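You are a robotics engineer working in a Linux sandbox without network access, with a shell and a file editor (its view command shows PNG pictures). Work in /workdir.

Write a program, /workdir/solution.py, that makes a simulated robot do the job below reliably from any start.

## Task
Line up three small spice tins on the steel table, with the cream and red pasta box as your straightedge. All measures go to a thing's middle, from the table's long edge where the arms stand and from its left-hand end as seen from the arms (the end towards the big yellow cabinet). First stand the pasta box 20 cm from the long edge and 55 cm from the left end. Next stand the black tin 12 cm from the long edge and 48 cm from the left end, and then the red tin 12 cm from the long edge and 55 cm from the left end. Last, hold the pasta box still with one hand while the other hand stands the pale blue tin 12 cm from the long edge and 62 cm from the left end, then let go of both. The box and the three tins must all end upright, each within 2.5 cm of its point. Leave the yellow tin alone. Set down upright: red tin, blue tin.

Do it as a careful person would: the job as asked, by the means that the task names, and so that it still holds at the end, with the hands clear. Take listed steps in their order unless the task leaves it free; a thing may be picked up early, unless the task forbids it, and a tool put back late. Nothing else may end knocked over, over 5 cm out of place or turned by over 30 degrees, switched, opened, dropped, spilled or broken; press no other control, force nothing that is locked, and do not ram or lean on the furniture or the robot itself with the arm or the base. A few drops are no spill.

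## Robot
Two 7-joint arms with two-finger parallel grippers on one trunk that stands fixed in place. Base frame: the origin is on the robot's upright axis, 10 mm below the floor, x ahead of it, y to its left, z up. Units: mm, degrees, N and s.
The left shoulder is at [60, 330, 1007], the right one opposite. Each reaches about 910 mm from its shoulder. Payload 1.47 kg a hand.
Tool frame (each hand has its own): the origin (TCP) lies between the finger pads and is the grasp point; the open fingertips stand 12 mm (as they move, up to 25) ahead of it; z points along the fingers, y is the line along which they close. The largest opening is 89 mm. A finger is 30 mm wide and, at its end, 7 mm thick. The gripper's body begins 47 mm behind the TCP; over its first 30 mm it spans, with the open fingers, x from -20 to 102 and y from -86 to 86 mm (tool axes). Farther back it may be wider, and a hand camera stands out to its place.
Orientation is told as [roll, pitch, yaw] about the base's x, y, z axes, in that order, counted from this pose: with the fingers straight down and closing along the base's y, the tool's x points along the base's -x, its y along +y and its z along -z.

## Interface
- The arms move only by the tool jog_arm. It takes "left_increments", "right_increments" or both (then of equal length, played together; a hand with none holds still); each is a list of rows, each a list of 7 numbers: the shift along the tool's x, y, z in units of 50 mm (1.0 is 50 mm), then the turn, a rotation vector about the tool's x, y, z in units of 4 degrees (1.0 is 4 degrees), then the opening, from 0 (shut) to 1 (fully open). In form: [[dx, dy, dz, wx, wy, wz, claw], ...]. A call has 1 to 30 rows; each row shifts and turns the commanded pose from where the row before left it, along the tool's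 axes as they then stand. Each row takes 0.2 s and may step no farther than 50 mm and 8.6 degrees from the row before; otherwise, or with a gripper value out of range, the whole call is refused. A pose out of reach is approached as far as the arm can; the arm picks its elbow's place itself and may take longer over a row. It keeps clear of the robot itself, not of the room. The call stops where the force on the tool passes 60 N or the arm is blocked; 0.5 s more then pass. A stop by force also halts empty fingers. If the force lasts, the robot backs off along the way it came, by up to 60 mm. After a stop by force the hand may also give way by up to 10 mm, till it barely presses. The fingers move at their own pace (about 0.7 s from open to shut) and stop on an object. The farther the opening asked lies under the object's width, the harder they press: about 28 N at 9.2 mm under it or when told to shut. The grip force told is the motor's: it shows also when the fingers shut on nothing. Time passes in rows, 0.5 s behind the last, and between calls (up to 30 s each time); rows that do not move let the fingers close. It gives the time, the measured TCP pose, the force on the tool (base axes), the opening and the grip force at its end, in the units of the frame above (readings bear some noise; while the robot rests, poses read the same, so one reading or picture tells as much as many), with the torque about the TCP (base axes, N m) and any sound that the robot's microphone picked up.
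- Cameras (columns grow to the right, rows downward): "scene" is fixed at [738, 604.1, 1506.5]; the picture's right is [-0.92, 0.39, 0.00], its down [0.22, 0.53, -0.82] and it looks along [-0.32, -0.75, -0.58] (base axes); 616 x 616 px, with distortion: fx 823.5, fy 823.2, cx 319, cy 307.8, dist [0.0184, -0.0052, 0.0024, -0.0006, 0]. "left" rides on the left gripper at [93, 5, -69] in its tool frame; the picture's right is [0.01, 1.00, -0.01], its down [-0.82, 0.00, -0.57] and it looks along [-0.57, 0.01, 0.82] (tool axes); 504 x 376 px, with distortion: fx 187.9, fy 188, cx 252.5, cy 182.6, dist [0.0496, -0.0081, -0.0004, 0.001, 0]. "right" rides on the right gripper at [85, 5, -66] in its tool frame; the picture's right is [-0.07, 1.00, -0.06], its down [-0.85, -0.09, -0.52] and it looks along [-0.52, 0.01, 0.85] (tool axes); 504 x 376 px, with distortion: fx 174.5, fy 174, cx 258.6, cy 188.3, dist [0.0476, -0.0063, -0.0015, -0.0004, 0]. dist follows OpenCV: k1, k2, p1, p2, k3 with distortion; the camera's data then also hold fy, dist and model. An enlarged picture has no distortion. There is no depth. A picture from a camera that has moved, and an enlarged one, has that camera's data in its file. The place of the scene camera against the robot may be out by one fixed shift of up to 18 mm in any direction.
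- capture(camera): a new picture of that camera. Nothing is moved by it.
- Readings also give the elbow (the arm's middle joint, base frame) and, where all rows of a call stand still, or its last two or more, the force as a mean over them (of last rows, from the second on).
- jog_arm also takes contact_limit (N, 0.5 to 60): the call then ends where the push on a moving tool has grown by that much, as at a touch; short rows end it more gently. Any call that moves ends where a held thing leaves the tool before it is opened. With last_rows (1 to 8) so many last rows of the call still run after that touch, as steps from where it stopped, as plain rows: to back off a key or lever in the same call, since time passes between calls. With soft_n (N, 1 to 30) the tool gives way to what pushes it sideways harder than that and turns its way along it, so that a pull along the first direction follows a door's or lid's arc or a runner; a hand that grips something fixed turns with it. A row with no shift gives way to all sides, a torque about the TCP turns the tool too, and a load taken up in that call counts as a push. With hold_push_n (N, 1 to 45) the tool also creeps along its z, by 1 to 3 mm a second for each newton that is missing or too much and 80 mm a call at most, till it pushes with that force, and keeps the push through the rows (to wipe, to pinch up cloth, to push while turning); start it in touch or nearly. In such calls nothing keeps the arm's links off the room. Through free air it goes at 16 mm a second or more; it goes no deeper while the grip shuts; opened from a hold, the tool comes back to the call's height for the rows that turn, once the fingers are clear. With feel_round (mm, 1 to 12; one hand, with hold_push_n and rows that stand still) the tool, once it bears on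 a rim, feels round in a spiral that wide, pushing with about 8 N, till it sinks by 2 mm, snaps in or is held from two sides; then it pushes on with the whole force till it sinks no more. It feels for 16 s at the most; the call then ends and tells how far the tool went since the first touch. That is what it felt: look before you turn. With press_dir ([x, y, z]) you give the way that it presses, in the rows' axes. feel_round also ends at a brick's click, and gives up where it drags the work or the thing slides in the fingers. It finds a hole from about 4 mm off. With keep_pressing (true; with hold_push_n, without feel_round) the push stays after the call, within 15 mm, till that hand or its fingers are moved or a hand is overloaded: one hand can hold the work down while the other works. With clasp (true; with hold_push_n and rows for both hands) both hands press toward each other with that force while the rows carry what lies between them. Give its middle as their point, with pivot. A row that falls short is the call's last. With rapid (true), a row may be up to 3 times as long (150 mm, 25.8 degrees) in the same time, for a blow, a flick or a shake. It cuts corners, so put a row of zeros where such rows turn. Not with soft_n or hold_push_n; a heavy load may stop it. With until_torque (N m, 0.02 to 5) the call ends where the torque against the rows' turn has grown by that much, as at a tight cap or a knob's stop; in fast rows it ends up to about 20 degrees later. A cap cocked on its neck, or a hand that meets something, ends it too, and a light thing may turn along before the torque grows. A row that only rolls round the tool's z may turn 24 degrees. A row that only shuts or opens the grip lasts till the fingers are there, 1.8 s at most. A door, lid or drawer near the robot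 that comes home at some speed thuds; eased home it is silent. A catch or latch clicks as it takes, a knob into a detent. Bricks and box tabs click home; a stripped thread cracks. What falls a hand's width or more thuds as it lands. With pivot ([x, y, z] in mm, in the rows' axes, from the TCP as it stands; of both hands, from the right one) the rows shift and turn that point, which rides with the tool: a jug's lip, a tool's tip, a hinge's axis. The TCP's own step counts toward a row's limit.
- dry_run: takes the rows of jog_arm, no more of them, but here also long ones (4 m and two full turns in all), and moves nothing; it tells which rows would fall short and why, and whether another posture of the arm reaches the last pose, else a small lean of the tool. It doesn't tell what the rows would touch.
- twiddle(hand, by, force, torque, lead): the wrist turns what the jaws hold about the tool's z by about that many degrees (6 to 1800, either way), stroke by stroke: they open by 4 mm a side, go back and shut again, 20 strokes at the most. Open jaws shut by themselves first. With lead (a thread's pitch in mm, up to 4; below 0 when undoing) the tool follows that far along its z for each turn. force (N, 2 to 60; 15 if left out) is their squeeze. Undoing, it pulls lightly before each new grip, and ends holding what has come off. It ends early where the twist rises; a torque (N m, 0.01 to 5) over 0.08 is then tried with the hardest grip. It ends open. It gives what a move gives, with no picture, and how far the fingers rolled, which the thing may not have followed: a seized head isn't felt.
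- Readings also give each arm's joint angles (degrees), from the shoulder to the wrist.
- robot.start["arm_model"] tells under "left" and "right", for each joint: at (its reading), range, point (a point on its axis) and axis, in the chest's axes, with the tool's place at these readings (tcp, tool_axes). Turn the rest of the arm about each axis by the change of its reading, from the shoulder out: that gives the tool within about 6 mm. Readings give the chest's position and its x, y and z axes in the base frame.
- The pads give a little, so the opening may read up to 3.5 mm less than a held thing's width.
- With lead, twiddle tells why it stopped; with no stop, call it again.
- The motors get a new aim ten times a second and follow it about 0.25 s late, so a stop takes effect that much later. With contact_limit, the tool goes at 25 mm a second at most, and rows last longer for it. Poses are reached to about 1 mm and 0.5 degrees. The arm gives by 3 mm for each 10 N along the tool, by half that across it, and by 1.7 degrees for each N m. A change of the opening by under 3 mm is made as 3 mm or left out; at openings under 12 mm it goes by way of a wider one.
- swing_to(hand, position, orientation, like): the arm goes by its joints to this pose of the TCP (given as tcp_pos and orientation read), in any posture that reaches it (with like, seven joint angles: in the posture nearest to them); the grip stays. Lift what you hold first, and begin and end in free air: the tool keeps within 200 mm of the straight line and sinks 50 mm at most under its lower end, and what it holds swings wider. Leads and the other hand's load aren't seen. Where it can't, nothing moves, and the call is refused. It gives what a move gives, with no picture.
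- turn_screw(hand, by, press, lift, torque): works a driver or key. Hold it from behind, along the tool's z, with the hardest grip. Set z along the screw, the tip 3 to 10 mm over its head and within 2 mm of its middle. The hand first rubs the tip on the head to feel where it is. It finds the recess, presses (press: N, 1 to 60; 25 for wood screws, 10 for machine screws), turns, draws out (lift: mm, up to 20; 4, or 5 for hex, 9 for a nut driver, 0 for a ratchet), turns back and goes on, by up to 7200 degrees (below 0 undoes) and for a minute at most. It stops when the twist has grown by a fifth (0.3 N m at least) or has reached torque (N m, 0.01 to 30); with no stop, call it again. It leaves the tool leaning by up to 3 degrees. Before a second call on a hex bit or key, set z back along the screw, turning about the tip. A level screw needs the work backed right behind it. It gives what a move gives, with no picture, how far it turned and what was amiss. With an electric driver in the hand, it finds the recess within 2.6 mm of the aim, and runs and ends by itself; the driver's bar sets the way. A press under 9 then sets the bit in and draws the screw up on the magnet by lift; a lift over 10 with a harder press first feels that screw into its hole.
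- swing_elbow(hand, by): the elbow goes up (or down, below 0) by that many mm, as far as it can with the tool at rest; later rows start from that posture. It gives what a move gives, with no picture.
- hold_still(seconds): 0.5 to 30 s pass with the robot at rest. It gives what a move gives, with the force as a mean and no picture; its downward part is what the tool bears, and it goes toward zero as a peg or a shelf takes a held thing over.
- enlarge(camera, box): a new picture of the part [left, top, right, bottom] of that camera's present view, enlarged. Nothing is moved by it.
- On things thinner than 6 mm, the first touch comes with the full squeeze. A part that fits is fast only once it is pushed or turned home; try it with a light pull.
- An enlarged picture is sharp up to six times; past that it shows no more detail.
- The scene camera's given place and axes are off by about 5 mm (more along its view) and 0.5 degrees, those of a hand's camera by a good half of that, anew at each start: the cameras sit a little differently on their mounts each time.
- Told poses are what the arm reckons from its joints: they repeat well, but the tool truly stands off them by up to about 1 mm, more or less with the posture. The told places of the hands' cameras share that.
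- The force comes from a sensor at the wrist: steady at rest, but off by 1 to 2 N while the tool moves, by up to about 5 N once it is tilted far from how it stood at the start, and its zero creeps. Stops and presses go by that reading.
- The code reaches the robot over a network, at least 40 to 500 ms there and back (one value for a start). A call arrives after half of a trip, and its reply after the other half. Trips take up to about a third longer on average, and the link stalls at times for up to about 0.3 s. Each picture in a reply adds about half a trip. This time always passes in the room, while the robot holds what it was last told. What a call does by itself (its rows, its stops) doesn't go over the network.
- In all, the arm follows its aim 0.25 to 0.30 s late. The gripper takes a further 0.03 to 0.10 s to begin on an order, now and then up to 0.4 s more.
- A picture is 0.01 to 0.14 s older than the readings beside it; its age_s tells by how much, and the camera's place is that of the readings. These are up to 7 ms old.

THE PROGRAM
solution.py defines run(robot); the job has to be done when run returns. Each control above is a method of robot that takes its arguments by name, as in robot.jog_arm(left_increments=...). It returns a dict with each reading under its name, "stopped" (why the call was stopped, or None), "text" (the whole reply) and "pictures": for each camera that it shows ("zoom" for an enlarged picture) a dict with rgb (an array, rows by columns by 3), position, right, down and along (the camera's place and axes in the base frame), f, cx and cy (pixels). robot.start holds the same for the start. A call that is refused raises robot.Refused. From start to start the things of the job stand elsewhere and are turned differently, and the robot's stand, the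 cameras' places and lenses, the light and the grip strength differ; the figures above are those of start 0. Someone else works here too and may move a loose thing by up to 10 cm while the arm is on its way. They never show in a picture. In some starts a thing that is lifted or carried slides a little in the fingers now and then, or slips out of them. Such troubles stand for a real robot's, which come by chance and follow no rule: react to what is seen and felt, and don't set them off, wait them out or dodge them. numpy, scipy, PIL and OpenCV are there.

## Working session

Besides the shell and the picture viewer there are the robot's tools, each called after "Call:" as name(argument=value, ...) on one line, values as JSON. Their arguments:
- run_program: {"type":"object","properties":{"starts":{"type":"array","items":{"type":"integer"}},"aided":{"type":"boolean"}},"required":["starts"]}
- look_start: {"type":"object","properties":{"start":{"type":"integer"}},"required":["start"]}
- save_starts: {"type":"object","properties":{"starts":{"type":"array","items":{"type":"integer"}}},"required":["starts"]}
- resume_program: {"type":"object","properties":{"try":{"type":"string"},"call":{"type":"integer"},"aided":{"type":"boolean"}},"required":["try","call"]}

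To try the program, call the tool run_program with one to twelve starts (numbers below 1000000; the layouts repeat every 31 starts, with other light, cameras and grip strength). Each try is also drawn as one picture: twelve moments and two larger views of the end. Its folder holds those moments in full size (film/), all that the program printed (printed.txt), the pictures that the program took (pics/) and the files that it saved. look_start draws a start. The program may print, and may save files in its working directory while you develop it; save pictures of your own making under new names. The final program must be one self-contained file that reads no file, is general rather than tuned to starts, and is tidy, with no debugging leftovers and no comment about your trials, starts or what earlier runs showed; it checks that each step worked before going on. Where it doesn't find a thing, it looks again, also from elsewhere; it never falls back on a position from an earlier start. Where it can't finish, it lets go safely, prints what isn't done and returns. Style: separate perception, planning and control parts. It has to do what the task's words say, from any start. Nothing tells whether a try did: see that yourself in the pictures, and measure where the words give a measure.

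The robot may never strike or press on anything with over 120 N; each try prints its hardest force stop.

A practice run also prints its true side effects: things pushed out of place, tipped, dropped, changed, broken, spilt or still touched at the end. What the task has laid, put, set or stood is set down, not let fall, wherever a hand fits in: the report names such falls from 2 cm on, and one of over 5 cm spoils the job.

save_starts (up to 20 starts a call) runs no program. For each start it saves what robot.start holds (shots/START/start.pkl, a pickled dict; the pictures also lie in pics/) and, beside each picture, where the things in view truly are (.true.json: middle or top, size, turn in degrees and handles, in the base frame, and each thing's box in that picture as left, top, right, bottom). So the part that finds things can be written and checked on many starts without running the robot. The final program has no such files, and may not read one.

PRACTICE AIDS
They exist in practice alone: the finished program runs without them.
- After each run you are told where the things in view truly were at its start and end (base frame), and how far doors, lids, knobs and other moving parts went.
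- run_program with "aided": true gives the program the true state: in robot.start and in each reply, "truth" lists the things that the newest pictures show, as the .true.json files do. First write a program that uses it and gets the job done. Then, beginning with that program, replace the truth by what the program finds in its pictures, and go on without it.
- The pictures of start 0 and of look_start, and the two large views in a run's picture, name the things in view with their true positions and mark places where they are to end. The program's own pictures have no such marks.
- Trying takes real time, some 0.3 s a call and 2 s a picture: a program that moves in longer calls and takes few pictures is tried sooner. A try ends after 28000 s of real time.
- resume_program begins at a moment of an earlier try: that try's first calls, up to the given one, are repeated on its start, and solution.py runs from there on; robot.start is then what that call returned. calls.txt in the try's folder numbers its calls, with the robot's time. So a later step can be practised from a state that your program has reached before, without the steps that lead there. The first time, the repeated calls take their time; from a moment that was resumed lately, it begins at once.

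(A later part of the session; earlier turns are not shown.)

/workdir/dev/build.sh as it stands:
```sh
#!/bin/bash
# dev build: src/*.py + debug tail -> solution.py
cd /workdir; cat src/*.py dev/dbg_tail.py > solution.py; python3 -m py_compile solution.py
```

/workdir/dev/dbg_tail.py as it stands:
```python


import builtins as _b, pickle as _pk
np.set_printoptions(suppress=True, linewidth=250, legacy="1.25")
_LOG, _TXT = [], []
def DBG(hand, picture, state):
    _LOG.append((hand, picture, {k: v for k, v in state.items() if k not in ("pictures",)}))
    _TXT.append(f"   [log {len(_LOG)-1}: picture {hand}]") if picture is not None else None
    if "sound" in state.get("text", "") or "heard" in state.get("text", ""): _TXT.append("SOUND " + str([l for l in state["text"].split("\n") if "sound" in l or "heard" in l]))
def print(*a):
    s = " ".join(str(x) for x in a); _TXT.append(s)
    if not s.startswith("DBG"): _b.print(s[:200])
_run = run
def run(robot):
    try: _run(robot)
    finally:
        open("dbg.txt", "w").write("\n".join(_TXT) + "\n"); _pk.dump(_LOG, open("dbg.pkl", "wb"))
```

```bash
cd /workdir && cat src/30_find.py
```

```text
@dataclass
class Table:
    """The table top: its near left corner, and the heading that leads away from the long edge."""
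    corner: np.ndarray
    heading: float

    @property
    def top(self):
        return self.corner[2]

    def point(self, inward, along):
        return (self.corner + np.asarray(inward)[..., None] * level(self.heading)
                + np.asarray(along)[..., None] * level(self.heading - 90))

    def measures(self, points):
        offset = points - self.corner
        return np.stack([offset @ level(self.heading), offset @ level(self.heading - 90)], axis=-1)


@dataclass
class Thing:
    """A tin or the box: the middle of its foot, and its size along its heading, across it and up."""
    name: str
    foot: np.ndarray
    size: np.ndarray
    heading: float = 0.0

    @property
    def round(self):
        return self.name != "box"

    @property
    def axes(self):
        return np.array([level(self.heading), level(self.heading + 90), UP])

    @property
    def middle(self):
        return self.foot + self.size[2] / 2 * UP

    def corners(self, grown=0.0):
        if self.round:
            ring = level(np.arange(0, 360, 20.0))[:, :2]
        else:
            ring = np.array([[1, 1], [-1, 1], [-1, -1], [1, -1]])
        signs = np.array([[*place, up] for up in (-1, 1) for place in ring])
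        return self.middle + signs * (self.size / 2 + grown) @ self.axes

    def distance(self, points):
        """How far each point lies outside it (below 0 inside)."""
        local = (points - self.middle) @ self.axes.T
        if self.round:
            beyond = [np.hypot(local[..., 0], local[..., 1]) - self.size[0] / 2]
        else:
            beyond = [np.abs(local[..., k]) - self.size[k] / 2 for k in (0, 1)]
        beyond.append(np.abs(local[..., 2]) - self.size[2] / 2)
        return np.sqrt(sum(np.maximum(b, 0) ** 2 for b in beyond)) + np.minimum(np.maximum.reduce(beyond), 0)


def fit_edges(views, model, values, feature, reaches, slack):
    """Fit a model's edges to the pictures.

    model(values) gives points on the edges and each edge's outward direction;
    feature(view) gives an image that falls off outwards across them.
    reaches are the search widths in mm of the rounds; slack is how far each value may well move.
    Returns the values and the share of the points in view that lie on an edge.
    """
    first = np.array(values, float)
    values, share = first, 0.0
    images = [feature(view) for view in views]
    for reach in reaches:
        points, outward = model(values)
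        found, tried = [], 0
        for view, image in zip(views, images):
            pixels = view.project(points)
            along = view.project(points + np.cross(UP, outward)) - pixels
            normal = unit(along[:, ::-1] * [1, -1])
            normal *= np.sign(dot(normal, view.project(points + outward) - pixels))[:, None]
            scale = view.focal[0] / np.maximum((points - view.origin) @ view.axes[2], 50)
            steps = np.linspace(-1, 1, 41) * np.maximum(reach * scale, 2.0)[:, None]
            line = pixels[:, None] + steps[..., None] * normal[:, None]
            seen = sample(view.open, line).min(axis=1) > 0.99
            fall = sample(image, line - normal[:, None]) - sample(image, line + normal[:, None])
            index = np.flatnonzero(seen & (fall.max(axis=1) > 0.05))
            found.append((view, index, line[index, fall.argmax(axis=1)[index]], normal[index] / scale[index, None]))
            tried += seen.sum()

        def misses(trial):
            places = model(trial)[0]
            return np.concatenate([dot(view.project(places[index]) - edge, normal) for view, index, edge, normal in found])

        values = optimize.least_squares(lambda trial: np.append(misses(trial), (trial - first) / slack), values,
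                                        loss="cauchy", f_scale=max(2.0, reach / 4), x_scale=slack, max_nfev=30).x
        share = (np.abs(misses(values)) < 4).sum() / max(tried, 20)
    return values, share


def find_table(views):
    """The table top from where the bare patches end towards the robot and towards the left."""
    rims = []
    for view in views:
        filled = ndimage.binary_fill_holes(view.bare)
        dark = morph(view.open & (view.colour[..., 0] < -0.35), cv2.MORPH_DILATE, 4)
        rows, columns = np.nonzero(morph(filled, cv2.MORPH_GRADIENT, 1) & ~filled & dark)
        if len(rows):
            rims.append((view, view.rays(np.column_stack([columns, rows])), filled))

    def rim_points(top, outward):
        found = []
        for view, rays, filled in rims:
            points = view.origin + rays * ((top - view.origin[2]) / rays[:, 2:])
            found.append(points[sample(filled, view.project(points - 15 * outward)) > 0.5])
        return np.concatenate(found)

    def best_line(points, outward):
        counts = ndimage.gaussian_filter1d(np.histogram(points @ outward, 1000, (-1000, 1000))[0] * 1.0, 2)
        return counts.max(), (2 * counts.argmax() - 999) * outward

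    best = (0, None)
    for top in np.arange(-220, 0, 10) + SHOULDER["left"][2]:
        near, left = rim_points(top, level(180)), rim_points(top, level(90))
        for heading in np.arange(-25, 25.1, 0.5):
            (near_count, near_shift), (left_count, left_shift) = (best_line(near, level(heading + 180)),
                                                                  best_line(left, level(heading + 90)))
            if near_count * left_count > best[0]:
                best = (near_count * left_count, [*(near_shift + left_shift)[:2], top, heading])
    if best[1] is None:
        return None

    def edges(values):
        table = Table(values[:3], values[3])
        long, end = np.arange(15, 900, 12.0), np.arange(15, 400, 8.0)
        return (np.vstack([table.point(0 * long, long), table.point(end, 0 * end)]),
                level(values[3] + np.append(0 * long + 180, 0 * end + 90)))

    def lightness(view):
        return blur(np.exp(view.colour[..., 0]), 0.6)

    values, share = fit_edges(views, edges, best[1], lightness, (14, 7, 5), np.array([20, 20, 20, 2.0]))
    return Table(values[:3], values[3]) if share > 0.4 else None


def table_grid(table, cell):
    """Points that cover the work area of the table top."""
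    return table.point(*np.meshgrid(np.arange(-20, 500, cell), np.arange(-20, 1060, cell), indexing="ij"))


def lid_likeness(view, grid, cell):
    """For each point of a level grid: how well a lid's rim and inner ring show round it, and how much is in view."""
    pixels = view.project(grid)
    seen = ndimage.binary_erosion(sample(view.open, pixels) > 0.99, iterations=2).astype(np.float32)
    flat = blur(sample(view.colour, pixels), 0.7)
    slope = np.gradient(flat, axis=0) + 1j * np.gradient(flat, axis=1)
    direction = (slope ** 2).sum(-1) / ((np.abs(slope) ** 2).sum(-1) + 0.02 ** 2) * seen
    span = np.arange(-int(30 / cell), int(30 / cell) + 1) * cell
    offset = span[:, None] + 1j * span
    part = np.abs(offset) / (TIN_DIAMETER / 2)
    rings = np.exp(-0.5 * ((part - 0.97) / 0.08) ** 2) + np.exp(-0.5 * ((part - 0.55) / 0.08) ** 2)
    rings /= rings.sum()
    likeness = signal.fftconvolve(direction, rings * np.exp(-2j * np.angle(offset)), "same").real
    return likeness, signal.fftconvolve(seen, rings, "same")


def find_lid(views, near, reach, cell=2.0):
    """The likeliest lid's middle within reach of a point and at its height, with its likeness."""
    span = np.arange(-reach - 32, reach + 32.1, cell)
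    grid = near + np.stack(np.broadcast_arrays(span[:, None], span, 0.0), axis=-1)
    likeness, seen = np.sum([lid_likeness(view, grid, cell) for view in views], axis=0)
    likeness = np.where(norm(grid - near) <= reach, likeness / np.maximum(seen, 0.8), -1)
    return grid.reshape(-1, 3)[likeness.argmax()], likeness.max()


def tin_colour(views, foot):
    """Which tin stands on this foot, by its wall in the views that show it; None without a steel lid."""
    walls, lids = [], []
    for view in views:
        sight = unit(view.origin - foot)
        around = level(bearing(sight) + np.linspace(-50, 50, 15)) * TIN_DIAMETER / 2
        wall = (foot + around + np.linspace(0.12, 0.8, 10)[:, None, None] * TIN_HEIGHT * UP).reshape(-1, 3)
        lid = foot + TIN_HEIGHT * UP + level(np.arange(0, 360, 30.0)) * TIN_DIAMETER / 6
        for points, colours, shows in ((wall, walls, sight[2] < 0.95), (lid, lids, True)):
            if shows and view.sees(points).all():
                colours.append(np.median(sample(view.colour, view.project(points)), axis=0))
    if not walls or not lids:
        return None
    lid = np.median(lids, axis=0)
    if norm(lid[1:]) > 0.1 or lid[0] < -0.6:
        return None
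    lightness, redness, yellowness = np.median(walls, axis=0)
    if redness > 0.25 and redness > 0.7 * yellowness:
        return "red"
    if lightness + 2 * yellowness < -0.45 and lightness < -0.68:
        return "black"
    if yellowness > 0.25:
        return "yellow"
    return "blue" if yellowness + redness < 0.08 and lightness > -0.68 else "unclear"


def find_tins(views, table):
    """The standing tins by name, from the lids on which the views agree."""
    cell = 2.0
    grid = table_grid(table, cell) + TIN_HEIGHT * UP
    likeness, seen = np.moveaxis([lid_likeness(view, grid, cell) for view in views], 1, 0)
    likeness = sum(blur(cv2.dilate(one, disc(1)), 0.8) for one in likeness) / (seen.sum(axis=0) + 1)
    peaks = (likeness == ndimage.maximum_filter(likeness, int(TIN_DIAMETER / cell))) & (likeness > 0.24)
    tins = {}
    for lid in grid[peaks][np.argsort(-likeness[peaks])]:
        foot = lid - TIN_HEIGHT * UP
        name = tin_colour(views, foot)
        if name and name not in tins and all(norm(tin.foot - foot) > 0.9 * TIN_DIAMETER for tin in tins.values()):
            tins[name] = Thing(name, foot, np.array([TIN_DIAMETER, TIN_DIAMETER, TIN_HEIGHT]))
    tins.pop("unclear", None)
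    return tins


def creaminess(view):
    """From 0 to 1: how much each pixel is like the box's bright cream top."""
    lightness, redness, yellowness = np.moveaxis(blur(view.colour, 0.7), -1, 0)
    return np.clip(np.minimum.reduce([(lightness + 0.2) / 0.2, yellowness / 0.1, (0.32 - yellowness) / 0.1,
                                      (0.18 - np.abs(redness)) / 0.08]), 0, 1)


def cream_tops(views, table, height):
    """Box-sized cream rectangles at this height on which the views agree, each with how well they do."""
    cell = 3.0
    grid = table_grid(table, cell) + height * UP
    cream = seen = 0
    for view in views:
        pixels = view.project(grid)
        cream = cream + sample(view.open & (creaminess(view) > 0.5), pixels)
        seen = seen + sample(view.open, pixels)
    share = cream / np.maximum(seen, min(2, len(views)))
    labels, count = ndimage.label(morph(share > 0.55, cv2.MORPH_OPEN, 3))
    for label in range(1, count + 1):
        patch = labels == label
        centre, (length, width), heading = cv2.minAreaRect(grid[patch][:, :2].astype(np.float32))
        if length < width:
            length, width, heading = width, length, heading + 90
        if 100 < length < 160 and 38 < width < 72:
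            yield (share[patch] ** 3).sum(), Thing("box", np.array([*centre, table.top]),
                                                  np.array([length + cell, width + cell, height]), heading)


def refine_box(views, box, size_slack):
    """The box with the edges of its top fitted to the views, and the share of them that fit."""
    def as_box(values):
        return Thing("box", np.array([*values[:2], box.foot[2]]), values[3:], values[2])

    long, short = np.linspace(-0.9, 0.9, 14), np.linspace(-0.75, 0.75, 6)
    places = [[a, b, 1] for b in (-1, 1) for a in long] + [[a, b, 1] for a in (-1, 1) for b in short]
    outward = np.trunc(places) * [1, 1, 0]

    def edges(values):
        trial = as_box(values)
        return trial.middle + places * trial.size / 2 @ trial.axes, outward @ trial.axes

    values, share = fit_edges(views, edges, [*box.foot[:2], box.heading, *box.size], creaminess, (10, 5),
                              np.array([20, 20, 10] + [size_slack] * 3))
    return as_box(values), share


def has_red_band(views, box):
    red = []
    for side, outward in ((0, box.axes[0]), (0, -box.axes[0]), (1, box.axes[1]), (1, -box.axes[1])):
        row = np.linspace(-0.45, 0.45, 12)[:, None] * box.size[1 - side] * box.axes[1 - side]
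        band = box.foot + outward * box.size[side] / 2 + row + np.linspace(0.1, 0.35, 8)[:, None, None] * box.size[2] * UP
        for view in views:
            if unit(view.origin - box.middle) @ outward > 0.3:
                red.extend(sample(view.colour[..., 1], view.project(band))[view.sees(band)] > 0.22)
    return np.sum(red) >= 0.15 * len(red)


def find_box(views, table):
    """The standing pasta box: a cream top over sides with a red band."""
    tops = [top for height in range(160, 225, 8) for top in cream_tops(views, table, height)]
    for _, box in sorted(tops, key=lambda top: -top[0]):
        box, share = refine_box(views, box, 10)
        if share > 0.5 and has_red_band(views, box):
            return box
    return None


HEIGHT_CELL, TALLEST = 5.0, 330.0
THIN_RIM_HEIGHT = 150.0  # up to here a crate may have rims too thin to be made out


def may_be_surface(views, points):
    """False for points that the views show in clearly different colours, as they do with empty air."""
    colours = np.ma.array([sample(view.colour, view.project(points)) for view in views])
    colours[~np.array([view.sees(points) for view in views])] = np.ma.masked
    usual = np.ma.median(colours, axis=0)
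    allowed = np.array([0.2, 0.09, 0.09]) + 0.25 * np.abs(usual)
    second_worst, worst = np.sort((np.abs(colours - usual) / allowed).filled(0).max(axis=-1), axis=0)[-2:]
    count = colours[..., 0].count(axis=0)
    return np.where(count >= 5, second_worst, worst) < 1


def height_map(views, table, things):
    """How high anything but the given things may stand on each cell of the work area.

    A sight line that ends on bare table is free, and so is all above it. Two views have to agree.
    What is left is cut down to the highest point nearby that may be a surface.
    """
    grid = table_grid(table, HEIGHT_CELL)
    bare = [morph(view.bare, cv2.MORPH_DILATE, 1) for view in views]
    clear = covered = 0
    for view, mask in zip(views, bare):
        strange = view.open & ~mask
        for thing in things:
            strange &= ~view.outline(thing.corners(grown=8))
        pixels = view.project(grid)
        clear = clear + (sample(mask, pixels) > 0.5)
        covered = covered + (sample(strange, pixels) > 0.5)
    on_table = (table.measures(grid) > 8).all(axis=-1)
    taken = on_table & (covered > 1.5 * clear)
    taken = morph(morph(morph(taken, cv2.MORPH_OPEN, 1), cv2.MORPH_CLOSE, 2), cv2.MORPH_OPEN, 3)
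    unseen = on_table & (covered + clear == 0)
    for thing in things:
        taken &= thing.distance(grid) > 6
        unseen &= thing.distance(grid) > 25
    taken |= morph(unseen, cv2.MORPH_OPEN, 3)
    levels = np.arange(0, TALLEST + 1, HEIGHT_CELL)
    columns = grid[taken][:, None] + levels[:, None] * UP
    lowest = [np.where(sample(mask, view.project(columns)) > 0.5, levels, TALLEST).min(axis=1)
              for view, mask in zip(views, bare)]
    heights = np.zeros(taken.shape)
    heights[taken] = np.maximum(np.sort(lowest, axis=0)[1], TIN_HEIGHT)
    surface = np.zeros(taken.shape + levels.shape, bool)
    surface[taken] = may_be_surface(views, columns) & (levels <= heights[taken][:, None])
    tops = (ndimage.binary_opening(surface, np.ones((3, 3, 1))) * levels).max(axis=-1)
    heights = np.minimum(heights, np.maximum(cv2.dilate(tops, disc(9)) + HEIGHT_CELL, THIN_RIM_HEIGHT))
    return ndimage.grey_opening(ndimage.grey_closing(heights, 3), 3)


@dataclass
class Scene:
    """All that is known of the table top."""
    table: Table
    things: dict
    heights: np.ndarray

    def goal(self, name):
        """The thing as it is to stand in the end; the box runs along the table's edge."""
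        return replace(self.things[name], foot=self.table.point(*GOALS[name]), heading=self.table.heading + 90)


def understand(views, table):
    things = find_tins(views, table)
    box = find_box(views, table)
    if box:
        things["box"] = box
    return Scene(table, things, height_map(views, table, things.values()))


def confirm(view, thing):
    """The thing as a close view shows it, or None if it is not about where it is expected."""
    if thing.round:
        lid, likeness = find_lid([view], thing.foot + TIN_HEIGHT * UP, reach=16, cell=1.0)
        print("DBG confirm", thing.name, np.round(lid - thing.foot, 1), round(likeness, 2))
        return replace(thing, foot=lid - TIN_HEIGHT * UP) if likeness > 0.3 else None
    box, share = refine_box([view], thing, 0.5)
    print("DBG confirm box", np.round(box.foot - thing.foot, 1), np.round(box.size - thing.size, 1), round(box.heading - thing.heading, 1), round(share, 2))
    return replace(box, size=thing.size) if share > 0.6 else None
```

```bash
cd /workdir && cat src/40_plan.py src/50_control.py src/60_task.py
```

```text
# =====================================================================================
# Planning
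# =====================================================================================

LEAST_GAP, LEAST_SLACK = 2.5, 4.0
CARRY_HEIGHT = 30.0
PAD_MIDDLE = 4.0  # ahead of the TCP


class Space:
    """Distances to all that stands on the table but one thing, and to the other arm."""
    CELL, BORDER, FAR = HEIGHT_CELL, 24, 110.0

    def __init__(self, scene, without, spheres):
        self.table = scene.table
        heights = np.pad(scene.heights, self.BORDER)
        self.first = np.append(self.table.measures(table_grid(self.table, self.CELL)[0, 0]) - self.BORDER * self.CELL, 0)
        levels = np.arange(0, TALLEST + 2 * self.FAR, self.CELL)
        solid = levels < heights[..., None]
        self.field = np.minimum(ndimage.distance_transform_edt(~solid, self.CELL) - self.CELL / 2, self.FAR)
        inward, along = self.first[:2, None, None] + np.indices(heights.shape) * self.CELL
        points = self.table.point(inward, along)[:, :, None] + levels[:, None] * UP
        for thing in scene.things.values():
            if thing.name != without:
                part = self._around(thing.middle, norm(thing.size) / 2)
                self.field[part] = np.minimum(self.field[part], thing.distance(points[part]))
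        for sphere in spheres:
            part = self._around(sphere[:3], sphere[3])
            self.field[part] = np.minimum(self.field[part], norm(points[part] - sphere[:3]) - sphere[3] - 15)

    def _cells(self, points):
        places = np.concatenate([self.table.measures(points), points[..., 2:] - self.table.top], axis=-1)
        return (places - self.first) / self.CELL

    def _around(self, point, radius):
        half = (radius + self.FAR) / self.CELL
        return tuple(slice(max(int(cell - half), 0), max(int(cell + half) + 1, 0)) for cell in self._cells(point))

    def gap(self, spheres):
        """The least gap between each set of spheres and the obstacles."""
        cells = np.moveaxis(self._cells(spheres[..., :3]), -1, 0)
        return (ndimage.map_coordinates(self.field, cells, order=1, cval=self.FAR) - spheres[..., 3]).min(axis=-1)


@dataclass
class Grasp:
    """A hand's pose round a thing, the pose clear above it, and the opening between the two."""
    pose: np.ndarray
    above: np.ndarray
    opening: float


@dataclass
class Transfer:
    """How one hand takes a thing, carries it along a path and stands it down."""
    hand: str
    pick: Grasp
    path: np.ndarray
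    place: Grasp
    goal: Thing


def fill(thing):
    """Spheres that fill a thing, from its foot and in its own axes."""
    radius = thing.size[1] / 2
    reach = thing.size / 2 - radius + (0 if thing.round else 6)
    lengthwise = np.linspace(-reach[0], reach[0], 1 if thing.round else 4)
    upward = np.linspace(radius - 10, thing.size[2] - radius + 10, 3 if thing.round else 6)
    return np.array([[x, 0, z, radius + 2] for x in lengthwise for z in upward])


def grips(thing):
    """Ways to hold a thing: rows of [lean, the pads' offset from its middle towards the hand, their height, cost]."""
    length, _, height = thing.size
    if thing.round:
        return np.array([[lean, 0, 0.65 * height, abs(lean - 20) / 40] for lean in range(-25, 66, 5)])
    return np.array([[lean, offset, height - depth, (offset / 22) ** 2 + (max(30 - depth, 0) / 9) ** 2 + abs(lean) / 60]
                     for lean in (-15, *range(0, 91, 6))
                     for offset in np.linspace(0, length / 2 - 18, 5) for depth in (16, 22, 30, 38, 55, 75)])


def load_spheres(thing, grip):
    """The spheres of a held thing in the tool frame."""
    lean, offset, height, _ = grip
    spheres = fill(thing)
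    spheres[:, :3] = (spheres[:, :3] + [offset, 0, -height]) @ tool_axes(np.array([0, 0, 0, 0, lean])) + [0, 0, PAD_MIDDLE]
    return spheres


def shifted(pose, shift):
    return pose + np.concatenate([shift, np.zeros(np.shape(shift)[:-1] + (2,))], axis=-1)


def travel(knots):
    """The length of each leg of a path, with turns counted by how far they swing the hand."""
    return norm(np.diff(knots, axis=-2) * [1, 1, 1, 2.5, 2.5])


def resampled(knots, parts):
    """The poses at these parts (0 to 1) of a path's length."""
    marks = np.append(0, np.cumsum(travel(knots) + 1e-6))
    return np.stack([np.interp(parts * marks[-1], marks, values) for values in np.transpose(knots)], axis=-1)


class Planner:
    """Grasps and paths of one hand in a space."""

    def __init__(self, hand, camera, space):
        self.hand, self.camera, self.space = hand, camera, space

    def rate(self, poses, opening, load=None, beside=None):
        """For each pose its margin (below 0 it is ruled out) and a cost for coming close to anything."""
        arm, slack = arm_posture(self.hand, poses)
        spheres = np.concatenate([riding(poses, hand_spheres(opening, self.camera)), arm], axis=-2)
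        over_table = (spheres[..., 2] - spheres[..., 3]).min(axis=-1) - self.space.table.top
        gap = np.minimum(self.space.gap(spheres), 3 * (over_table - 6))
        if load is not None:
            gap = np.minimum(gap, self.space.gap(riding(poses, load)))
        if beside is not None:
            gap = np.minimum(gap, (beside.distance(spheres[..., :3]) - spheres[..., 3]).min(axis=-1))
        cost = 12 * np.exp(-np.maximum(gap, -5) / 7) + 6 * np.exp(-np.maximum(slack, -5) / 10)
        return np.minimum(gap - LEAST_GAP, slack - LEAST_SLACK), cost

    def grasp(self, thing, grip, opening, skews=(0,), moving=True):
        """The best grasp of a standing thing with this grip, and its cost.

        A skewed grasp reaches farther; the box turns in line with the fingers as they shut.
        """
        lean, offset, height, _ = grip
        if thing.round:
            sides, skews = np.arange(0, 360, 7.5), (0,)
        else:
            sides = thing.heading + np.array([0, 180])
        side, skew, slant = (values.ravel() for values in np.meshgrid(sides, skews, (0, np.sin(np.radians(lean)))))
        pads = thing.foot - offset * level(side) + height * UP
        poses = np.column_stack([pads, unwound(self.hand, pads, side + skew), np.full(len(side), lean)])
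        poses = shifted(poses, -PAD_MIDDLE * tool_axes(poses)[..., 2])
        way_out = (min(thing.size[2] - height, 40) + 42) * (UP - slant[:, None] * level(side))
        way = shifted(poses[:, None], np.linspace(0, 1, 6)[:, None] * way_out[:, None])
        margin, cost = self.rate(way, opening)
        margin, cost = margin.min(axis=1), cost.max(axis=1) + (skew / 9) ** 2 + 0.3 * np.abs(slant)
        fingers = riding(way, hand_spheres(opening + 3, self.camera))
        own_gap = (thing.distance(fingers[..., :3]) - fingers[..., 3]).min(axis=(1, 2))
        margin, cost = np.minimum(margin, own_gap - 4), cost + (0 if thing.round else 8 * np.exp(-np.abs(own_gap) / 4))
        if moving:
            load_gap = self.space.gap(riding(poses, load_spheres(thing, grip)))
            lifted = self.rate(shifted(poses, CARRY_HEIGHT * UP), thing.size[1])[0]
            margin = np.minimum.reduce([margin, lifted, np.where(skew == 0, 1, load_gap - LEAST_GAP)])
        cost = np.where(margin > 0, cost, np.inf)
        best = cost.argmin()
        return Grasp(way[best, 0], way[best, -1], opening), cost[best]

    def path(self, start, end, opening, load=None, beside=None):
        """Knots of a clear path, or None. A load stays upright and as low as the way allows.

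        Random detours are rated, and the best ones are varied further in ever smaller steps.
        """
        random = np.random.default_rng(0)
        straight = np.linspace(start, end, 6)
        inner = np.array([0, 1, 1, 1, 1, 0])[:, None]
        ends = min(self.rate(np.array([start, end]), opening, load, beside)[0].min(), 0)

        def costs(paths):
            legs = travel(paths)
            poses = np.array([resampled(knots, np.linspace(0, 1, 40)[1:-1]) for knots in paths])
            margin, cost = self.rate(poses, opening, load, beside)
            if load is not None:
                cost += (poses[..., 2] - min(start[2], end[2])) / 40
            return legs.sum(axis=1) * (1 + cost.mean(axis=1)) + 300 * np.maximum(ends - margin, 0).sum(axis=1)

        best = np.array([straight + inner * [0, 0, rise, 0, 0] for rise in (0, 40, 80, 150, 220, 290)])
        for spread in (130, 100, 70, 50, 35, 25, 15, 10):
            noise = random.normal(size=(260, 6, 5)) * 0.6 + random.normal(size=(260, 1, 5)) * 0.8
            noise *= spread * inner * [1, 1, 0.6, 0.25, 0.15 * (load is None)] * random.uniform(0.3, 1, (260, 1, 1))
            paths = np.concatenate([best, best[random.integers(len(best), size=260)] + noise])
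            paths[..., 2] = np.maximum(paths[..., 2], min(start[2], end[2]))
            best = paths[np.argsort(costs(paths))[:8]]
        for knots in best:
            if self.rate(resampled(knots, np.linspace(0, 1, 200)), opening, load, beside)[0].min() > ends - 0.5:
                return knots
        return None


def pick_openings(thing):
    return (MAX_OPENING, thing.size[1] + 20)


def release_opening(thing):
    return thing.size[1] + (8 if thing.round else 22)


def grasp_pairs(planners, thing, goal):
    """Grasps at the thing's place and at its goal that share a hand and a grip, the best first."""
    pairs = []
    for planner in planners:
        for grip in grips(thing):
            place, place_cost = planner.grasp(goal, grip, release_opening(thing))
            for narrowed, opening in enumerate(pick_openings(thing) if place_cost < np.inf else ()):
                pick, pick_cost = planner.grasp(thing, grip, opening, skews=np.arange(-24, 25, 3))
                if pick_cost < np.inf:
                    pairs.append((grip[3] + pick_cost + place_cost + narrowed, planner, grip, pick, place))
    return sorted(pairs, key=lambda pair: pair[0])


def plan_transfer(planners, thing, goal):
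    for cost, planner, grip, pick, place in grasp_pairs(planners, thing, goal)[:12:2]:
        path = planner.path(shifted(pick.pose, CARRY_HEIGHT * UP), shifted(place.pose, CARRY_HEIGHT * UP),
                            thing.size[1], load_spheres(thing, grip))
        print("DBG plan", thing.name, planner.hand, round(cost, 1), np.round(grip), np.round(pick.pose), pick.opening, np.round(place.pose), path is not None and np.round(path[:, 2].max() - pick.pose[2]))
        if path is not None:
            return Transfer(planner.hand, pick, path, place, goal)
    return None


def plan_holds(planner, box):
    """Grasps in which a hand can hold the box where it stands, the best first."""
    holds = []
    for grip in grips(box):
        grasp, cost = planner.grasp(box, grip, MAX_OPENING, moving=False)
        if cost < np.inf:
            nearer = norm(box.foot - SHOULDER[planner.hand]) - norm(grasp.pose[:3] - SHOULDER[planner.hand])
            holds.append((cost + 0.2 * grip[3] - nearer / 15 + abs(grip[0] - 50) / 30, grasp))
    return [grasp for _, grasp in sorted(holds, key=lambda hold: hold[0])]


# =====================================================================================
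# Control
# =====================================================================================

FAST, CARRYING, NEAR, FEELING = 40.0, 20.0, 8.0, 1.5  # mm per row


class Arms:
    """The two arms: readings, checked moves and pictures."""

    def __init__(self, robot):
        self.robot, self.state = robot, robot.start
        self.asked_opening = {hand: MAX_OPENING for hand in HANDS}
        self.camera = {hand: (robot.start["pictures"][hand]["position"] - self.position(hand)) @ self.axes(hand)
                       for hand in HANDS}

    def position(self, hand):
        return np.array(self.state[hand + "_tcp_pos"], float)

    def axes(self, hand):
        return Rotation.from_euler("xyz", self.state[hand + "_orientation"], degrees=True).as_matrix() @ FINGERS_DOWN

    def pose(self, hand):
        position, (x, y, z) = self.position(hand), self.axes(hand).T
        return np.array([*position, unwound(hand, position, bearing(y) + 90), np.degrees(np.arctan2(x[2], -z[2]))])

    def opening(self, hand):
        return self.state[hand + "_width"]

    def spheres(self, hand, pose=None):
        pose = self.pose(hand) if pose is None else pose
        return np.vstack([riding(pose, hand_spheres(self.opening(hand), self.camera[hand])), arm_posture(hand, pose)[0]])

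    def view(self, hand, picture=None):
        picture = picture or self.robot.capture(camera=hand)["pictures"][hand]
        DBG(hand, picture, self.state)
        return View(hand, picture, np.vstack([self.spheres(one) for one in HANDS]))

    def _rows(self, hand, poses):
        position, axes, rows = self.position(hand), self.axes(hand), []
        for pose in poses:
            turn = Rotation.from_matrix(axes.T @ tool_axes(pose)).as_rotvec(degrees=True)
            rows.append([*((pose[:3] - position) @ axes / 50), *(turn / 4), self.asked_opening[hand] / MAX_OPENING])
            position, axes = pose[:3], tool_axes(pose)
        return {hand + "_increments": np.array(rows).tolist()}

    def reaches(self, hand, knots):
        """Whether the robot itself finds this path in reach."""
        knots = np.vstack([self.pose(hand), knots])
        marks = np.cumsum(travel(knots)) / travel(knots).sum()
        parts = np.sort(np.append(marks, np.linspace(0, 1, 32 - len(marks))[1:-1]))
        text = self.robot.dry_run(**self._rows(hand, resampled(knots, parts)))["text"]
        if "fall short" in text: print("DBG", text, np.round(marks, 2))
        return "fall short" not in text

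    def move(self, paths, step, contact=None):
        """Move each hand through its knots, all in time with each other. Returns why it stopped early, if it did."""
        timed = {}
        for hand, knots in paths.items():
            knots = np.vstack([self.pose(hand), knots])
            legs = np.diff(knots, axis=0)
            rows = np.maximum(norm(legs[:, :3]) / step, norm(legs[:, 3:]) / min(7, step / 4))
            timed[hand] = knots, np.append(0, np.cumsum(rows + 1e-6))
        count = int(np.ceil(max(marks[-1] for _, marks in timed.values())))
        for parts in np.array_split(np.arange(1, count + 1) / count, (count + 29) // 30):
            order, aims = {} if contact is None else {"contact_limit": contact}, {}
            for hand, (knots, marks) in timed.items():
                poses = np.column_stack([np.interp(parts * marks[-1], marks, values) for values in knots.T])
                order.update(self._rows(hand, poses))
                aims[hand] = poses[-1]
            self.state = self.robot.jog_arm(**order)
            for hand, aim in aims.items(): print("DBG move", self.state["t"], hand, np.round(aim), np.round(self.pose(hand) - aim, 1), self.state[hand + "_contact_force"], self.state[hand + "_wrist_torque"], self.opening(hand), self.state[hand + "_grasp_force"], np.round(self.state[hand + "_joint angles"]), self.state["stopped"] or ""); DBG(hand, None, self.state)
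            if self.state["stopped"]:
                return self.state["stopped"]
            for hand, aim in aims.items():
                if travel(np.array([aim, self.pose(hand)]))[0] > 8:
                    return f"the {hand} hand fell short"
        return None

    def go(self, paths, step, contact=None):
        """A move that has to run to its end."""
        stopped = self.move(paths, step, contact)
        if stopped:
            raise Trouble(stopped)

    def set_fingers(self, hand, opening):
        self.asked_opening[hand] = float(np.clip(opening, 0, MAX_OPENING))
        row = [0.0] * 6 + [self.asked_opening[hand] / MAX_OPENING]
        self.state = self.robot.jog_arm(**{hand + "_increments": [row, row]})
        print("DBG fingers", self.state["t"], hand, round(opening, 1), self.opening(hand), self.state[hand + "_grasp_force"], self.state[hand + "_contact_force"], self.state[hand + "_wrist_torque"], self.state["stopped"] or "")

    def holds(self, hand, thing):
        return abs(self.opening(hand) + 1.5 - thing.size[1]) < 6 and self.state[hand + "_grasp_force"] > 5


# =====================================================================================
# The task
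# =====================================================================================

# Poses above everything on the table from which the hand cameras look it over.
STATIONS = {
    "left": np.array([[360, 150, 1400, 10, 42], [560, 70, 1330, -15, 35], [720, 280, 1290, -10, 40],
                      [560, 540, 1320, -35, 35], [360, 490, 1400, -20, 42]], float),
    "right": np.array([[360, -490, 1400, 20, 42], [560, -540, 1320, 35, 35], [720, -300, 1290, 10, 40],
                       [580, -80, 1330, 20, 35], [360, -150, 1400, -10, 42]], float),
}
REST = {"left": np.array([400, 470, 1340, 0, 35.0]), "right": np.array([400, -470, 1340, 0, 35.0])}
CLOSE_ENOUGH = 13.0


class Job:
    def __init__(self, robot):
        self.arms = Arms(robot)
        self.first_views = [self.arms.view(hand, robot.start["pictures"][hand]) for hand in HANDS]
        self.mounts = self.scene = None

    def raise_hands(self):
        """From the start pose: up first, then round to face the table."""
        paths = {}
        for hand in HANDS:
            pose = self.arms.pose(hand)
            outward = (pose[:3] - SHOULDER[hand]) * [1, 1, 0]
            pose[:3] = SHOULDER[hand] + unit(outward) * min(norm(outward), 400) + 280 * UP
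            paths[hand] = [pose, [*pose[:3], 0, 35]]
        self.arms.go(paths, FAST)

    def corrected(self, view):
        view.origin, view.axes = remounted(view, self.mounts[view.hand])
        return view

    def survey(self):
        views = []
        for stations in zip(*(STATIONS[hand] for hand in HANDS)):
            self.arms.go(dict(zip(HANDS, stations)), FAST)
            views += [self.arms.view(hand) for hand in HANDS]
        self.arms.go(REST, FAST)
        self.mounts = self.mounts or mount_errors(self.first_views + views)
        views = [self.corrected(view) for view in views]
        table = self.scene.table if self.scene else find_table(views)
        self.scene = understand(views, table)
        print("DBG table", table, {n: (np.round(t.foot), np.round(t.size), round(t.heading)) for n, t in self.scene.things.items()})
        DBG("scene", None, dict(table=vars(table), things={n: vars(t) for n, t in self.scene.things.items()}, heights=self.scene.heights, mounts=self.mounts, cams=self.arms.camera))

    def planner(self, hand, without, other_pose=None):
        other = self.arms.spheres(OTHER[hand], REST[OTHER[hand]] if other_pose is None else other_pose)
        return Planner(hand, self.arms.camera[hand], Space(self.scene, without, other))

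    def travel_to(self, hand, pose):
        planner = self.planner(hand, None, self.arms.pose(OTHER[hand]))
        path = planner.path(self.arms.pose(hand), pose, self.arms.asked_opening[hand])
        if path is None or not self.arms.reaches(hand, path):
            raise Trouble(f"no clear way for the {hand} hand")
        self.arms.go({hand: path}, FAST)

    def rest(self, hand):
        if norm(self.arms.position(hand) - REST[hand][:3]) > 20:
            self.travel_to(hand, REST[hand])

    def look_at(self, hand, name):
        thing = confirm(self.corrected(self.arms.view(hand)), self.scene.things[name])
        if thing is None:
            raise Trouble(f"the {name} is not where it was")
        return thing

    def take(self, hand, name, grasp):
        arms, thing = self.arms, self.scene.things[name]
        arms.asked_opening[hand] = grasp.opening
        self.travel_to(hand, grasp.above)
        self.look_at(hand, name)
        arms.go({hand: [grasp.above, grasp.pose]}, NEAR, contact=7)
        self.look_at(hand, name)
        arms.set_fingers(hand, thing.size[1] - 12)
        if not arms.holds(hand, thing):
            raise Trouble(f"the fingers missed the {name}")

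    def let_go(self, hand, grasp):
        self.arms.set_fingers(hand, grasp.opening)
        self.arms.go({hand: grasp.above}, NEAR)

    def carry_out(self, plan):
        arms, hand, name = self.arms, plan.hand, plan.goal.name
        self.take(hand, name, plan.pick)
        arms.go({hand: plan.path[0]}, NEAR)
        arms.go({hand: plan.path}, CARRYING)
        arms.view(hand)  # DBG
        if not arms.move({hand: shifted(plan.place.pose, -8 * UP)}, FEELING, contact=5):
            print("DBG no touch")
        self.scene.things[name] = plan.goal
        self.let_go(hand, plan.place)
        self.look_at(hand, name)

    def stand(self, name):
        plan = plan_transfer([self.planner(hand, name) for hand in HANDS], self.scene.things[name], self.scene.goal(name))
        self.rest(OTHER[plan.hand])
        self.carry_out(plan)

    def stand_by_held_box(self, name):
        for hold in plan_holds(self.planner("left", "box"), self.scene.things["box"])[:20:4]:
            plan = plan_transfer([self.planner("right", name, hold.pose)], self.scene.things[name], self.scene.goal(name))
            if plan:
                break
        self.rest("right")
        self.take("left", "box", hold)
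        self.carry_out(plan)
        self.let_go("left", hold)


def run(robot):
    job = Job(robot)
    try:
        job.raise_hands()
        job.survey()
        for name in ("box", "black", "red"):
            job.stand(name)
        job.stand_by_held_box("blue")
        for hand in HANDS[::-1]:
            job.rest(hand)
    except Trouble as trouble:
        print("Not done:", trouble)
```

```bash
cd /workdir && cat dev/load.py dev/plantest.py dev/mont.py; ls runs dev
```

```text
import glob,json,pickle,sys,os,time
import numpy as np
from PIL import Image
sys.path.insert(0,'/workdir/dev')
from mont import mont
src=''.join(open(f).read() for f in sorted(glob.glob('/workdir/src/*.py')))
open('/workdir/dev/sol.py','w').write(src)
from sol import *
import sol
np.set_printoptions(precision=1,suppress=True,linewidth=200)
SURVEYS={int(d.split('start')[1]):d for d in glob.glob('/workdir/runs/00[45]_start*')}
def pic(f):
    p=json.load(open(f[:-4]+'.json')); p['rgb']=np.array(Image.open(f).convert('RGB')); return p
def truth(s):
    th={}
    for f in glob.glob(f'/workdir/shots/{s}/pics/*.true.json'):
        for t in json.load(open(f))['things']: th[t['name']]=t
    return th
def old_views(s):
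    d=SURVEYS[s]; log=pickle.load(open(d+'/log.pkl','rb'))[2:]
    fs=[f for f in sorted(glob.glob(d+'/pics/*.png')) if '000_' not in f and 'zoom' not in f]
    out=[]
    for f,(h,t,st) in zip(fs,log):
        p=pic(f); pose=np.array(t,float); pose[:3]=st[h+'_tcp_pos']
        cam=(p['position']-pose[:3])@tool_axes(pose)
        v=View(h,p,np.vstack([riding(pose,hand_spheres(89,cam)),arm_posture(h,pose)[0]])); v.rgb=p['rgb']; v.cam=cam; out.append(v)
    return out
def show_masks(vs):
    ims=[]
    for v in vs:
        im=v.rgb.copy(); im[v.bare]=im[v.bare]*[.6,1,.5]; im[~v.open]=im[~v.open]*[.5,.5,.5]+[0,0,110]; ims.append(im)
    return ims
NAMES={'pasta box':'box','pepper tin':'black','chilli powder tin':'red','aniseed tin':'blue'}
def draw_map(tb,things,H,label=''):
    im=cv2.applyColorMap((H/330*255).astype('u1'),cv2.COLORMAP_TURBO)[...,::-1].copy(); im[H==0]=235
    k=2.2; im=cv2.resize(im,None,fx=k,fy=k,interpolation=0)
    for t in things:
        m=(tb.measures(t.corners())+22.5)/5*k
        cv2.fillConvexPoly(im,cv2.convexHull(m[:,::-1].astype('i4')),dict(box=(200,170,120),red=(200,0,0),black=(0,0,0),blue=(120,170,220),yellow=(220,190,0)).get(t.name,(255,0,255)))
    for g in GOALS.values(): cv2.drawMarker(im,(int((g[1]+22.5)/5*k),int((g[0]+22.5)/5*k)),(0,140,0),0,8)
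    im=im[::-1].copy(); cv2.putText(im,str(label),(3,im.shape[0]-4),0,.5,(0,0,0),2); im[0]=0; im[:,0]=0; return im

def start_views(s):
    d=pickle.load(open(f'/workdir/shots/{s}/start.pkl','rb')); out=[]
    for h in HANDS:
        p=d['pictures'][h]; pose=np.array([*d[h+'_tcp_pos'],180,0.]); cam=(p['position']-pose[:3])@tool_axes(pose)
        out.append(View(h,p,riding(pose,hand_spheres(89,cam))))
    return out
def report(s,tb,T):
    th=truth(s); e=th['sorting table edge']; b=T['box']; tr=th['pasta box']
    print(s,tb.measures(np.array(e['top']))-[130,700],round(tb.top-e['top'][2],1),len(T),*[T[v].foot[:2]-th[k]['centre'][:2] for k,v in NAMES.items()],'size',b.size[:2]-tr['size'][:2],round(b.size[2]+tb.top-tr['foot_top_z'][1],1),round(wrap(b.heading-tr['yaw'],180),1))
import sys; sys.path.insert(0,'/workdir/dev')
from load import *
W=pickle.load(open('/workdir/dev/worlds.pkl','rb'))
for s in (map(int,sys.argv[2:]) if sys.argv[2:] else W):
    sc,cams=W[s]; print('==',s)
    for n in sys.argv[1].split(','):
        t0=time.time(); sp=Space(sc,n,[]); t1=time.time()
        tr=plan_transfer([Planner(h,cams[h],sp) for h in HANDS],sc.things[n],sc.goal(n))
        if tr is None: print('   FAIL',n)
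        sc.things[n]=sc.goal(n)
print(t1-t0,time.time()-t1)
import sys
from PIL import Image
def mont(files,out,cols=3,scale=1):
    ims=[Image.open(f).convert('RGB') if isinstance(f,str) else Image.fromarray(f) for f in files]
    ims=[i.resize((int(i.width*scale),int(i.height*scale)),Image.LANCZOS) if scale!=1 else i for i in ims]
    w=max(i.width for i in ims);h=max(i.height for i in ims)
    m=Image.new('RGB',(w*cols,h*((len(ims)+cols-1)//cols)))
    for k,i in enumerate(ims): m.paste(i,((k%cols)*w,(k//cols)*h))
    m.save(out)
if __name__=='__main__':
    mont(sys.argv[4:],sys.argv[1],int(sys.argv[2]),float(sys.argv[3]))
dev:
base.py
build.sh
dbg_tail.py
exp_survey.py
grip.py
load.py
m0.png
m1.png
mont.py
plantest.py
sol.py
summ.py
v.png
worlds.pkl

runs:
002_start0
003_start0
003_start12
003_start13
003_start16
003_start17
003_start18
003_start19
003_start2
003_start4
003_start6
003_start7
003_start9
004_start4
005_start0
005_start12
005_start13
005_start14
005_start16
005_start17
005_start18
005_start19
005_start2
005_start6
005_start7
005_start9
```

```bash
cd /workdir && bash dev/build.sh && echo ok
```

```text
ok
```

Call:
run_program(starts=[0,2])

```text
start 0: the program ran to its end; ended at 50 s after 22 calls; force stops 0; side effects: none; picture: runs/006_start0/film.png
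truly, at the start (base frame, mm): pasta box middle [617.0, 168.0, 1008.0], turned 87.0 degrees; sorting table edge top [563.0, -302.0, 910.0], turned 87.0 degrees; pepper tin middle [545.0, 215.0, 941.0], turned 106.0 degrees; chilli powder tin middle [505.0, 84.0, 941.0], turned 77.0 degrees; aniseed tin middle [513.0, -307.0, 941.0], turned -78.0 degrees; passata bottle middle [502.0, -458.0, 1020.0], turned -123.0 degrees
truly, at the end (base frame, mm): pasta box middle [617.0, 168.0, 1008.0], turned 87.0 degrees; sorting table edge top [563.0, -302.0, 910.0], turned 87.0 degrees; pepper tin middle [545.0, 215.0, 941.0], turned 106.0 degrees; chilli powder tin middle [505.0, 84.0, 941.0], turned 77.0 degrees; aniseed tin middle [513.0, -307.0, 941.0], turned -78.0 degrees; pine nut tin middle [759.0, -83.0, 941.0], turned 87.0 degrees; passata bottle middle [502.0, -458.0, 1020.0], turned -123.0 degrees; bell pepper middle [987.0, 76.0, 952.0], turned 81.0 degrees; bell pepper middle [1019.0, 243.0, 959.0], turned 85.0 degrees
Not done: the box is not where it was

start 2: the program ran to its end; ended at 85 s after 37 calls; force stops 0; side effects: none; picture: runs/006_start2/film.png
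truly, at the start (base frame, mm): pasta box middle [619.0, 158.0, 990.0], turned 88.0 degrees; sorting table edge top [563.0, -242.0, 900.0], turned 88.0 degrees; pepper tin middle [513.0, 203.0, 931.0], turned 35.0 degrees; chilli powder tin middle [485.0, 118.0, 931.0], turned -79.0 degrees; aniseed tin middle [501.0, -313.0, 931.0], turned -74.0 degrees; passata bottle middle [542.0, 399.0, 1010.0], turned 160.0 degrees; vinegar bottle middle [606.0, -437.0, 1020.0], turned 38.0 degrees
truly, at the end (base frame, mm): pasta box middle [639.0, -95.0, 990.0], turned 92.0 degrees; sorting table edge top [563.0, -242.0, 900.0], turned 88.0 degrees; pepper tin middle [513.0, 203.0, 931.0], turned 35.0 degrees; chilli powder tin middle [485.0, 118.0, 931.0], turned -79.0 degrees; aniseed tin middle [501.0, -313.0, 931.0], turned -74.0 degrees; passata bottle middle [542.0, 399.0, 1010.0], turned 160.0 degrees; pine nut tin middle [761.0, -20.0, 931.0], turned 88.0 degrees; vinegar bottle middle [606.0, -437.0, 1020.0], turned 38.0 degrees; plum tomato middle [536.0, -596.0, 935.0], turned 130.0 degrees
Not done: the black is not where it was
```

```bash
cd /workdir && cut -c1-230 runs/006_start0/dbg.txt | tail -22; echo; cut -c1-230 runs/006_start2/dbg.txt | tail -32
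```

```text
DBG move 16.2 right [ 720. -300. 1290.   10.   40.] [ 0.2 -1.8 -0.8  0.  -0.1] [0.4, -0.1, 0.2] [0.01, 0.05, 0.02] 88.9 0.0 [ 139.  -27. -113.   59.  -30.   68.    5.] 
   [log 14: picture left]
   [log 15: picture right]
DBG move 20.0 left [ 560.  540. 1320.  -35.   35.] [ 0.3  0.  -0.5 -0.1  0.1] [-1.7, -0.7, 0.3] [0.11, -0.18, 0.13] 88.9 0.0 [-40.  20.   2.  41.  34. 105. -60.] 
DBG move 20.0 right [ 580.  -80. 1330.   20.   35.] [ 0.6  1.6  0.  -0.3  0. ] [0.0, 0.1, 0.0] [0.0, 0.0, 0.0] 88.9 0.0 [ 151.  -16. -105.   62.  -28.   80.   18.] 
   [log 18: picture left]
   [log 19: picture right]
DBG move 23.8 left [ 360.  490. 1400.  -20.   42.] [ 2.9  0.3 -1.6  0.1  0.1] [-1.8, -1.6, 0.1] [0.18, -0.18, 0.21] 88.9 0.1 [-46. -20.  -7.  76.  39. 105. -56.] 
DBG move 23.8 right [ 360. -150. 1400.  -10.   42.] [ 2.1 -0.7 -0.3  0.1  0.1] [-0.1, 0.0, 0.1] [0.0, 0.0, 0.01] 88.9 0.1 [ 142.   43. -147.   81.   17.   92.   14.] 
   [log 22: picture left]
   [log 23: picture right]
DBG move 27.8 left [ 400.  470. 1340.    0.   35.] [-1.1 -0.4  0.7 -0.2  0. ] [-0.8, -1.5, 0.1] [0.19, -0.09, 0.13] 88.9 0.0 [-52. -30.   8.  93.  28.  89. -37.] 
DBG move 27.8 right [ 400. -470. 1340.    0.   35.] [ 0.1  0.3  0.   0.1 -0.3] [0.2, 0.0, -0.1] [0.01, 0.01, 0.01] 88.9 0.0 [ 125.   30. -170.   93.   29.   90.  -38.] 
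DBG table Table(corner=array([472.52621362, 403.81844573, 907.2979148 ]), heading=-3.083636572024724) {'red': (array([505.,  84., 907.]), array([48., 48., 62.]), 0), 'yellow': (array([761., -84., 907.]), array([48., 48., 62.]), 0)
DBG plan box left 5.0 [ 78.  37. 140.   4.] [ 620.  206. 1048.  -93.   78.] 89.0 [ 645. -115. 1048.  -93.   78.] 30.0
DBG move 45.0 left [ 620.  206. 1130.  -93.   78.] [-0.  -0.2 -0.4  0.1  0. ] [-2.5, -0.5, 1.3] [0.2, -0.09, 0.37] 88.9 0.1 [ -21.   24.   11.   86.   70.   97. -112.] 
   [log 28: picture left]
DBG confirm box [-0.3  0.8  0. ] [-0.  -0.9 -0.2] -0.4 1.0
DBG move 49.4 left [ 620.  206. 1048.  -93.   78.] [-0.   0.1 -0.3  0.1  0.1] [-2.3, -0.5, 1.3] [0.19, -0.08, 0.32] 88.9 0.0 [ -23.   29.   14.   92.   67.   93. -121.] 
   [log 30: picture left]
DBG confirm box [0.  1.6 0. ] [ 0.  -0.2 -0.2] 0.1 0.24
Not done: the box is not where it was

DBG move 25.8 left [ 360.  490. 1400.  -20.   42.] [-0.2  2.7 -0.4 -0.5  0.1] [1.2, 0.5, 0.2] [-0.03, 0.18, -0.09] 88.8 0.3 [-115.  -24.   27.   72.   66.  125.  -69.] 
DBG move 25.8 right [ 360. -150. 1400.  -10.   42.] [-0.1 -0.6 -0.6  0.6  0. ] [0.2, -0.6, 0.0] [0.05, 0.01, 0.06] 88.8 0.1 [ 144.   42. -147.   81.   17.   92.   14.] 
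   [log 22: picture left]
   [log 23: picture right]
DBG move 29.9 left [ 400.  470. 1340.    0.   35.] [-0.1  0.4 -0.7  0.1 -0.1] [1.2, 0.4, 0.1] [-0.05, 0.18, -0.04] 88.8 0.2 [-118.  -44.   28.   89.   64.  116.  -59.] 
DBG move 29.9 right [ 400. -470. 1340.    0.   35.] [-2.   0.5 -0.2 -0.2  0.1] [0.4, -0.2, -0.1] [0.02, 0.04, 0.02] 88.8 0.0 [ 126.   31. -170.   94.   29.   90.  -38.] 
DBG table Table(corner=array([460.88137779, 460.68041136, 898.47147861]), heading=-2.253712099648674) {'red': (array([485., 117., 898.]), array([48., 48., 62.]), 0), 'yellow': (array([762., -20., 898.]), array([48., 48., 62.]), 0)
DBG plan box right 4.3 [ 30.  11. 155.   2.] [ 619.  144. 1057.   82.   30.] 89.0 [ 639. -110. 1057.   88.   30.] 30.0
DBG move 46.9 right [ 618.  112. 1121.   82.   30.] [ 0.5 -0.8  1.  -0.2  0. ] [0.1, 0.2, 0.0] [-0.04, 0.01, 0.01] 88.8 0.1 [ 53.  47. -56.  44.  65.  89. -62.] 
   [log 28: picture right]
DBG confirm box [0.6 0.5 0. ] [ 0.2 -0.2  0.1] -0.2 1.0
DBG move 50.9 right [ 619.  144. 1057.   82.   30.] [ 0.4 -0.5 -0.6  0.2  0.4] [0.2, 0.1, 0.1] [-0.02, 0.02, 0.02] 88.8 0.1 [ 59.  49. -54.  53.  65.  79. -66.] 
   [log 30: picture right]
DBG confirm box [0.6 0.9 0. ] [ 0.  -0.1 -0.1] -0.3 1.0
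DBG fingers 53.8 right 40.4 54.4 27.6 [0.7, 0.2, 2.2] [0.08, 0.07, 0.0] 
DBG move 55.5 right [ 619.  144. 1087.   82.   30.] [ 0.3  0.3 -1.7 -0.1 -0.2] [0.4, -0.1, -2.6] [-0.04, 0.04, 0.01] 54.4 28.1 [ 54.  50. -53.  44.  64.  84. -61.] 
DBG move 59.3 right [ 639. -110. 1087.   88.   30.] [ 0.7  0.3 -0.2  0.3  0.2] [0.1, 0.1, -2.4] [-0.08, 0.01, 0.01] 54.4 27.8 [ 49.  34. -61.  72.  59.  93. -94.] 
   [log 33: picture right]
DBG move 65.2 right [ 639. -110. 1049.   88.   30.] [ 0.3  0.2  8.4 -0.3  0.2] [-0.1, 0.3, -2.1] [-0.04, 0.03, 0.01] 54.4 27.9 [ 52.  33. -61.  78.  59.  88. -97.] stopped in row 24 (right hand): the force on the tool changed by a
DBG fingers 66.6 right 74.4 74.3 0.1 [0.1, 0.3, 0.4] [-0.07, 0.01, 0.01] 
DBG move 69.0 right [ 639. -110. 1121.   88.   30.] [-0.1 -0.3  0.3 -0.3 -0.3] [0.0, 0.2, 0.1] [-0.02, 0.0, 0.0] 74.3 0.0 [ 45.  33. -58.  65.  58.  96. -90.] 
   [log 36: picture right]
DBG confirm box [1.  1.4 0. ] [0.2 0.2 0.3] 4.1 1.0
DBG plan black left 1.4 [-25.   0.  40.   1.] [514. 203. 942.  38. -25.] 89.0 [ 560.  -23.  942. -188.  -25.] 31.0
DBG move 76.5 right [ 400. -470. 1340.    0.   35.] [ 2.7 -2.5 -1.7  0.2 -0.1] [0.3, -0.3, -0.2] [0.04, 0.02, 0.03] 74.3 0.1 [ 28. -39. -28.  94. -17.  85.  -4.] 
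DBG move 80.9 left [ 514.  203. 1006.   38.  -25.] [ 0.4 -0.1  0.1  0.1 -0. ] [-0.5, 0.1, -0.5] [-0.02, -0.02, 0.01] 88.8 0.1 [-122.  -75.   66.   86.   77.  139.    4.] 
   [log 39: picture left]
DBG confirm black [ 0. -2. 62.] 0.55
DBG move 84.8 left [514. 203. 942.  38. -25.] [-0.3 -0.7 -0.1  0.1  0.2] [-0.3, 0.0, -0.5] [0.01, 0.01, 0.02] 88.8 0.0 [-118.  -81.   70.   95.   80.  134.    2.] 
   [log 41: picture left]
DBG confirm black [-10. -11.  62.] 0.14
Not done: the black is not where it was
```

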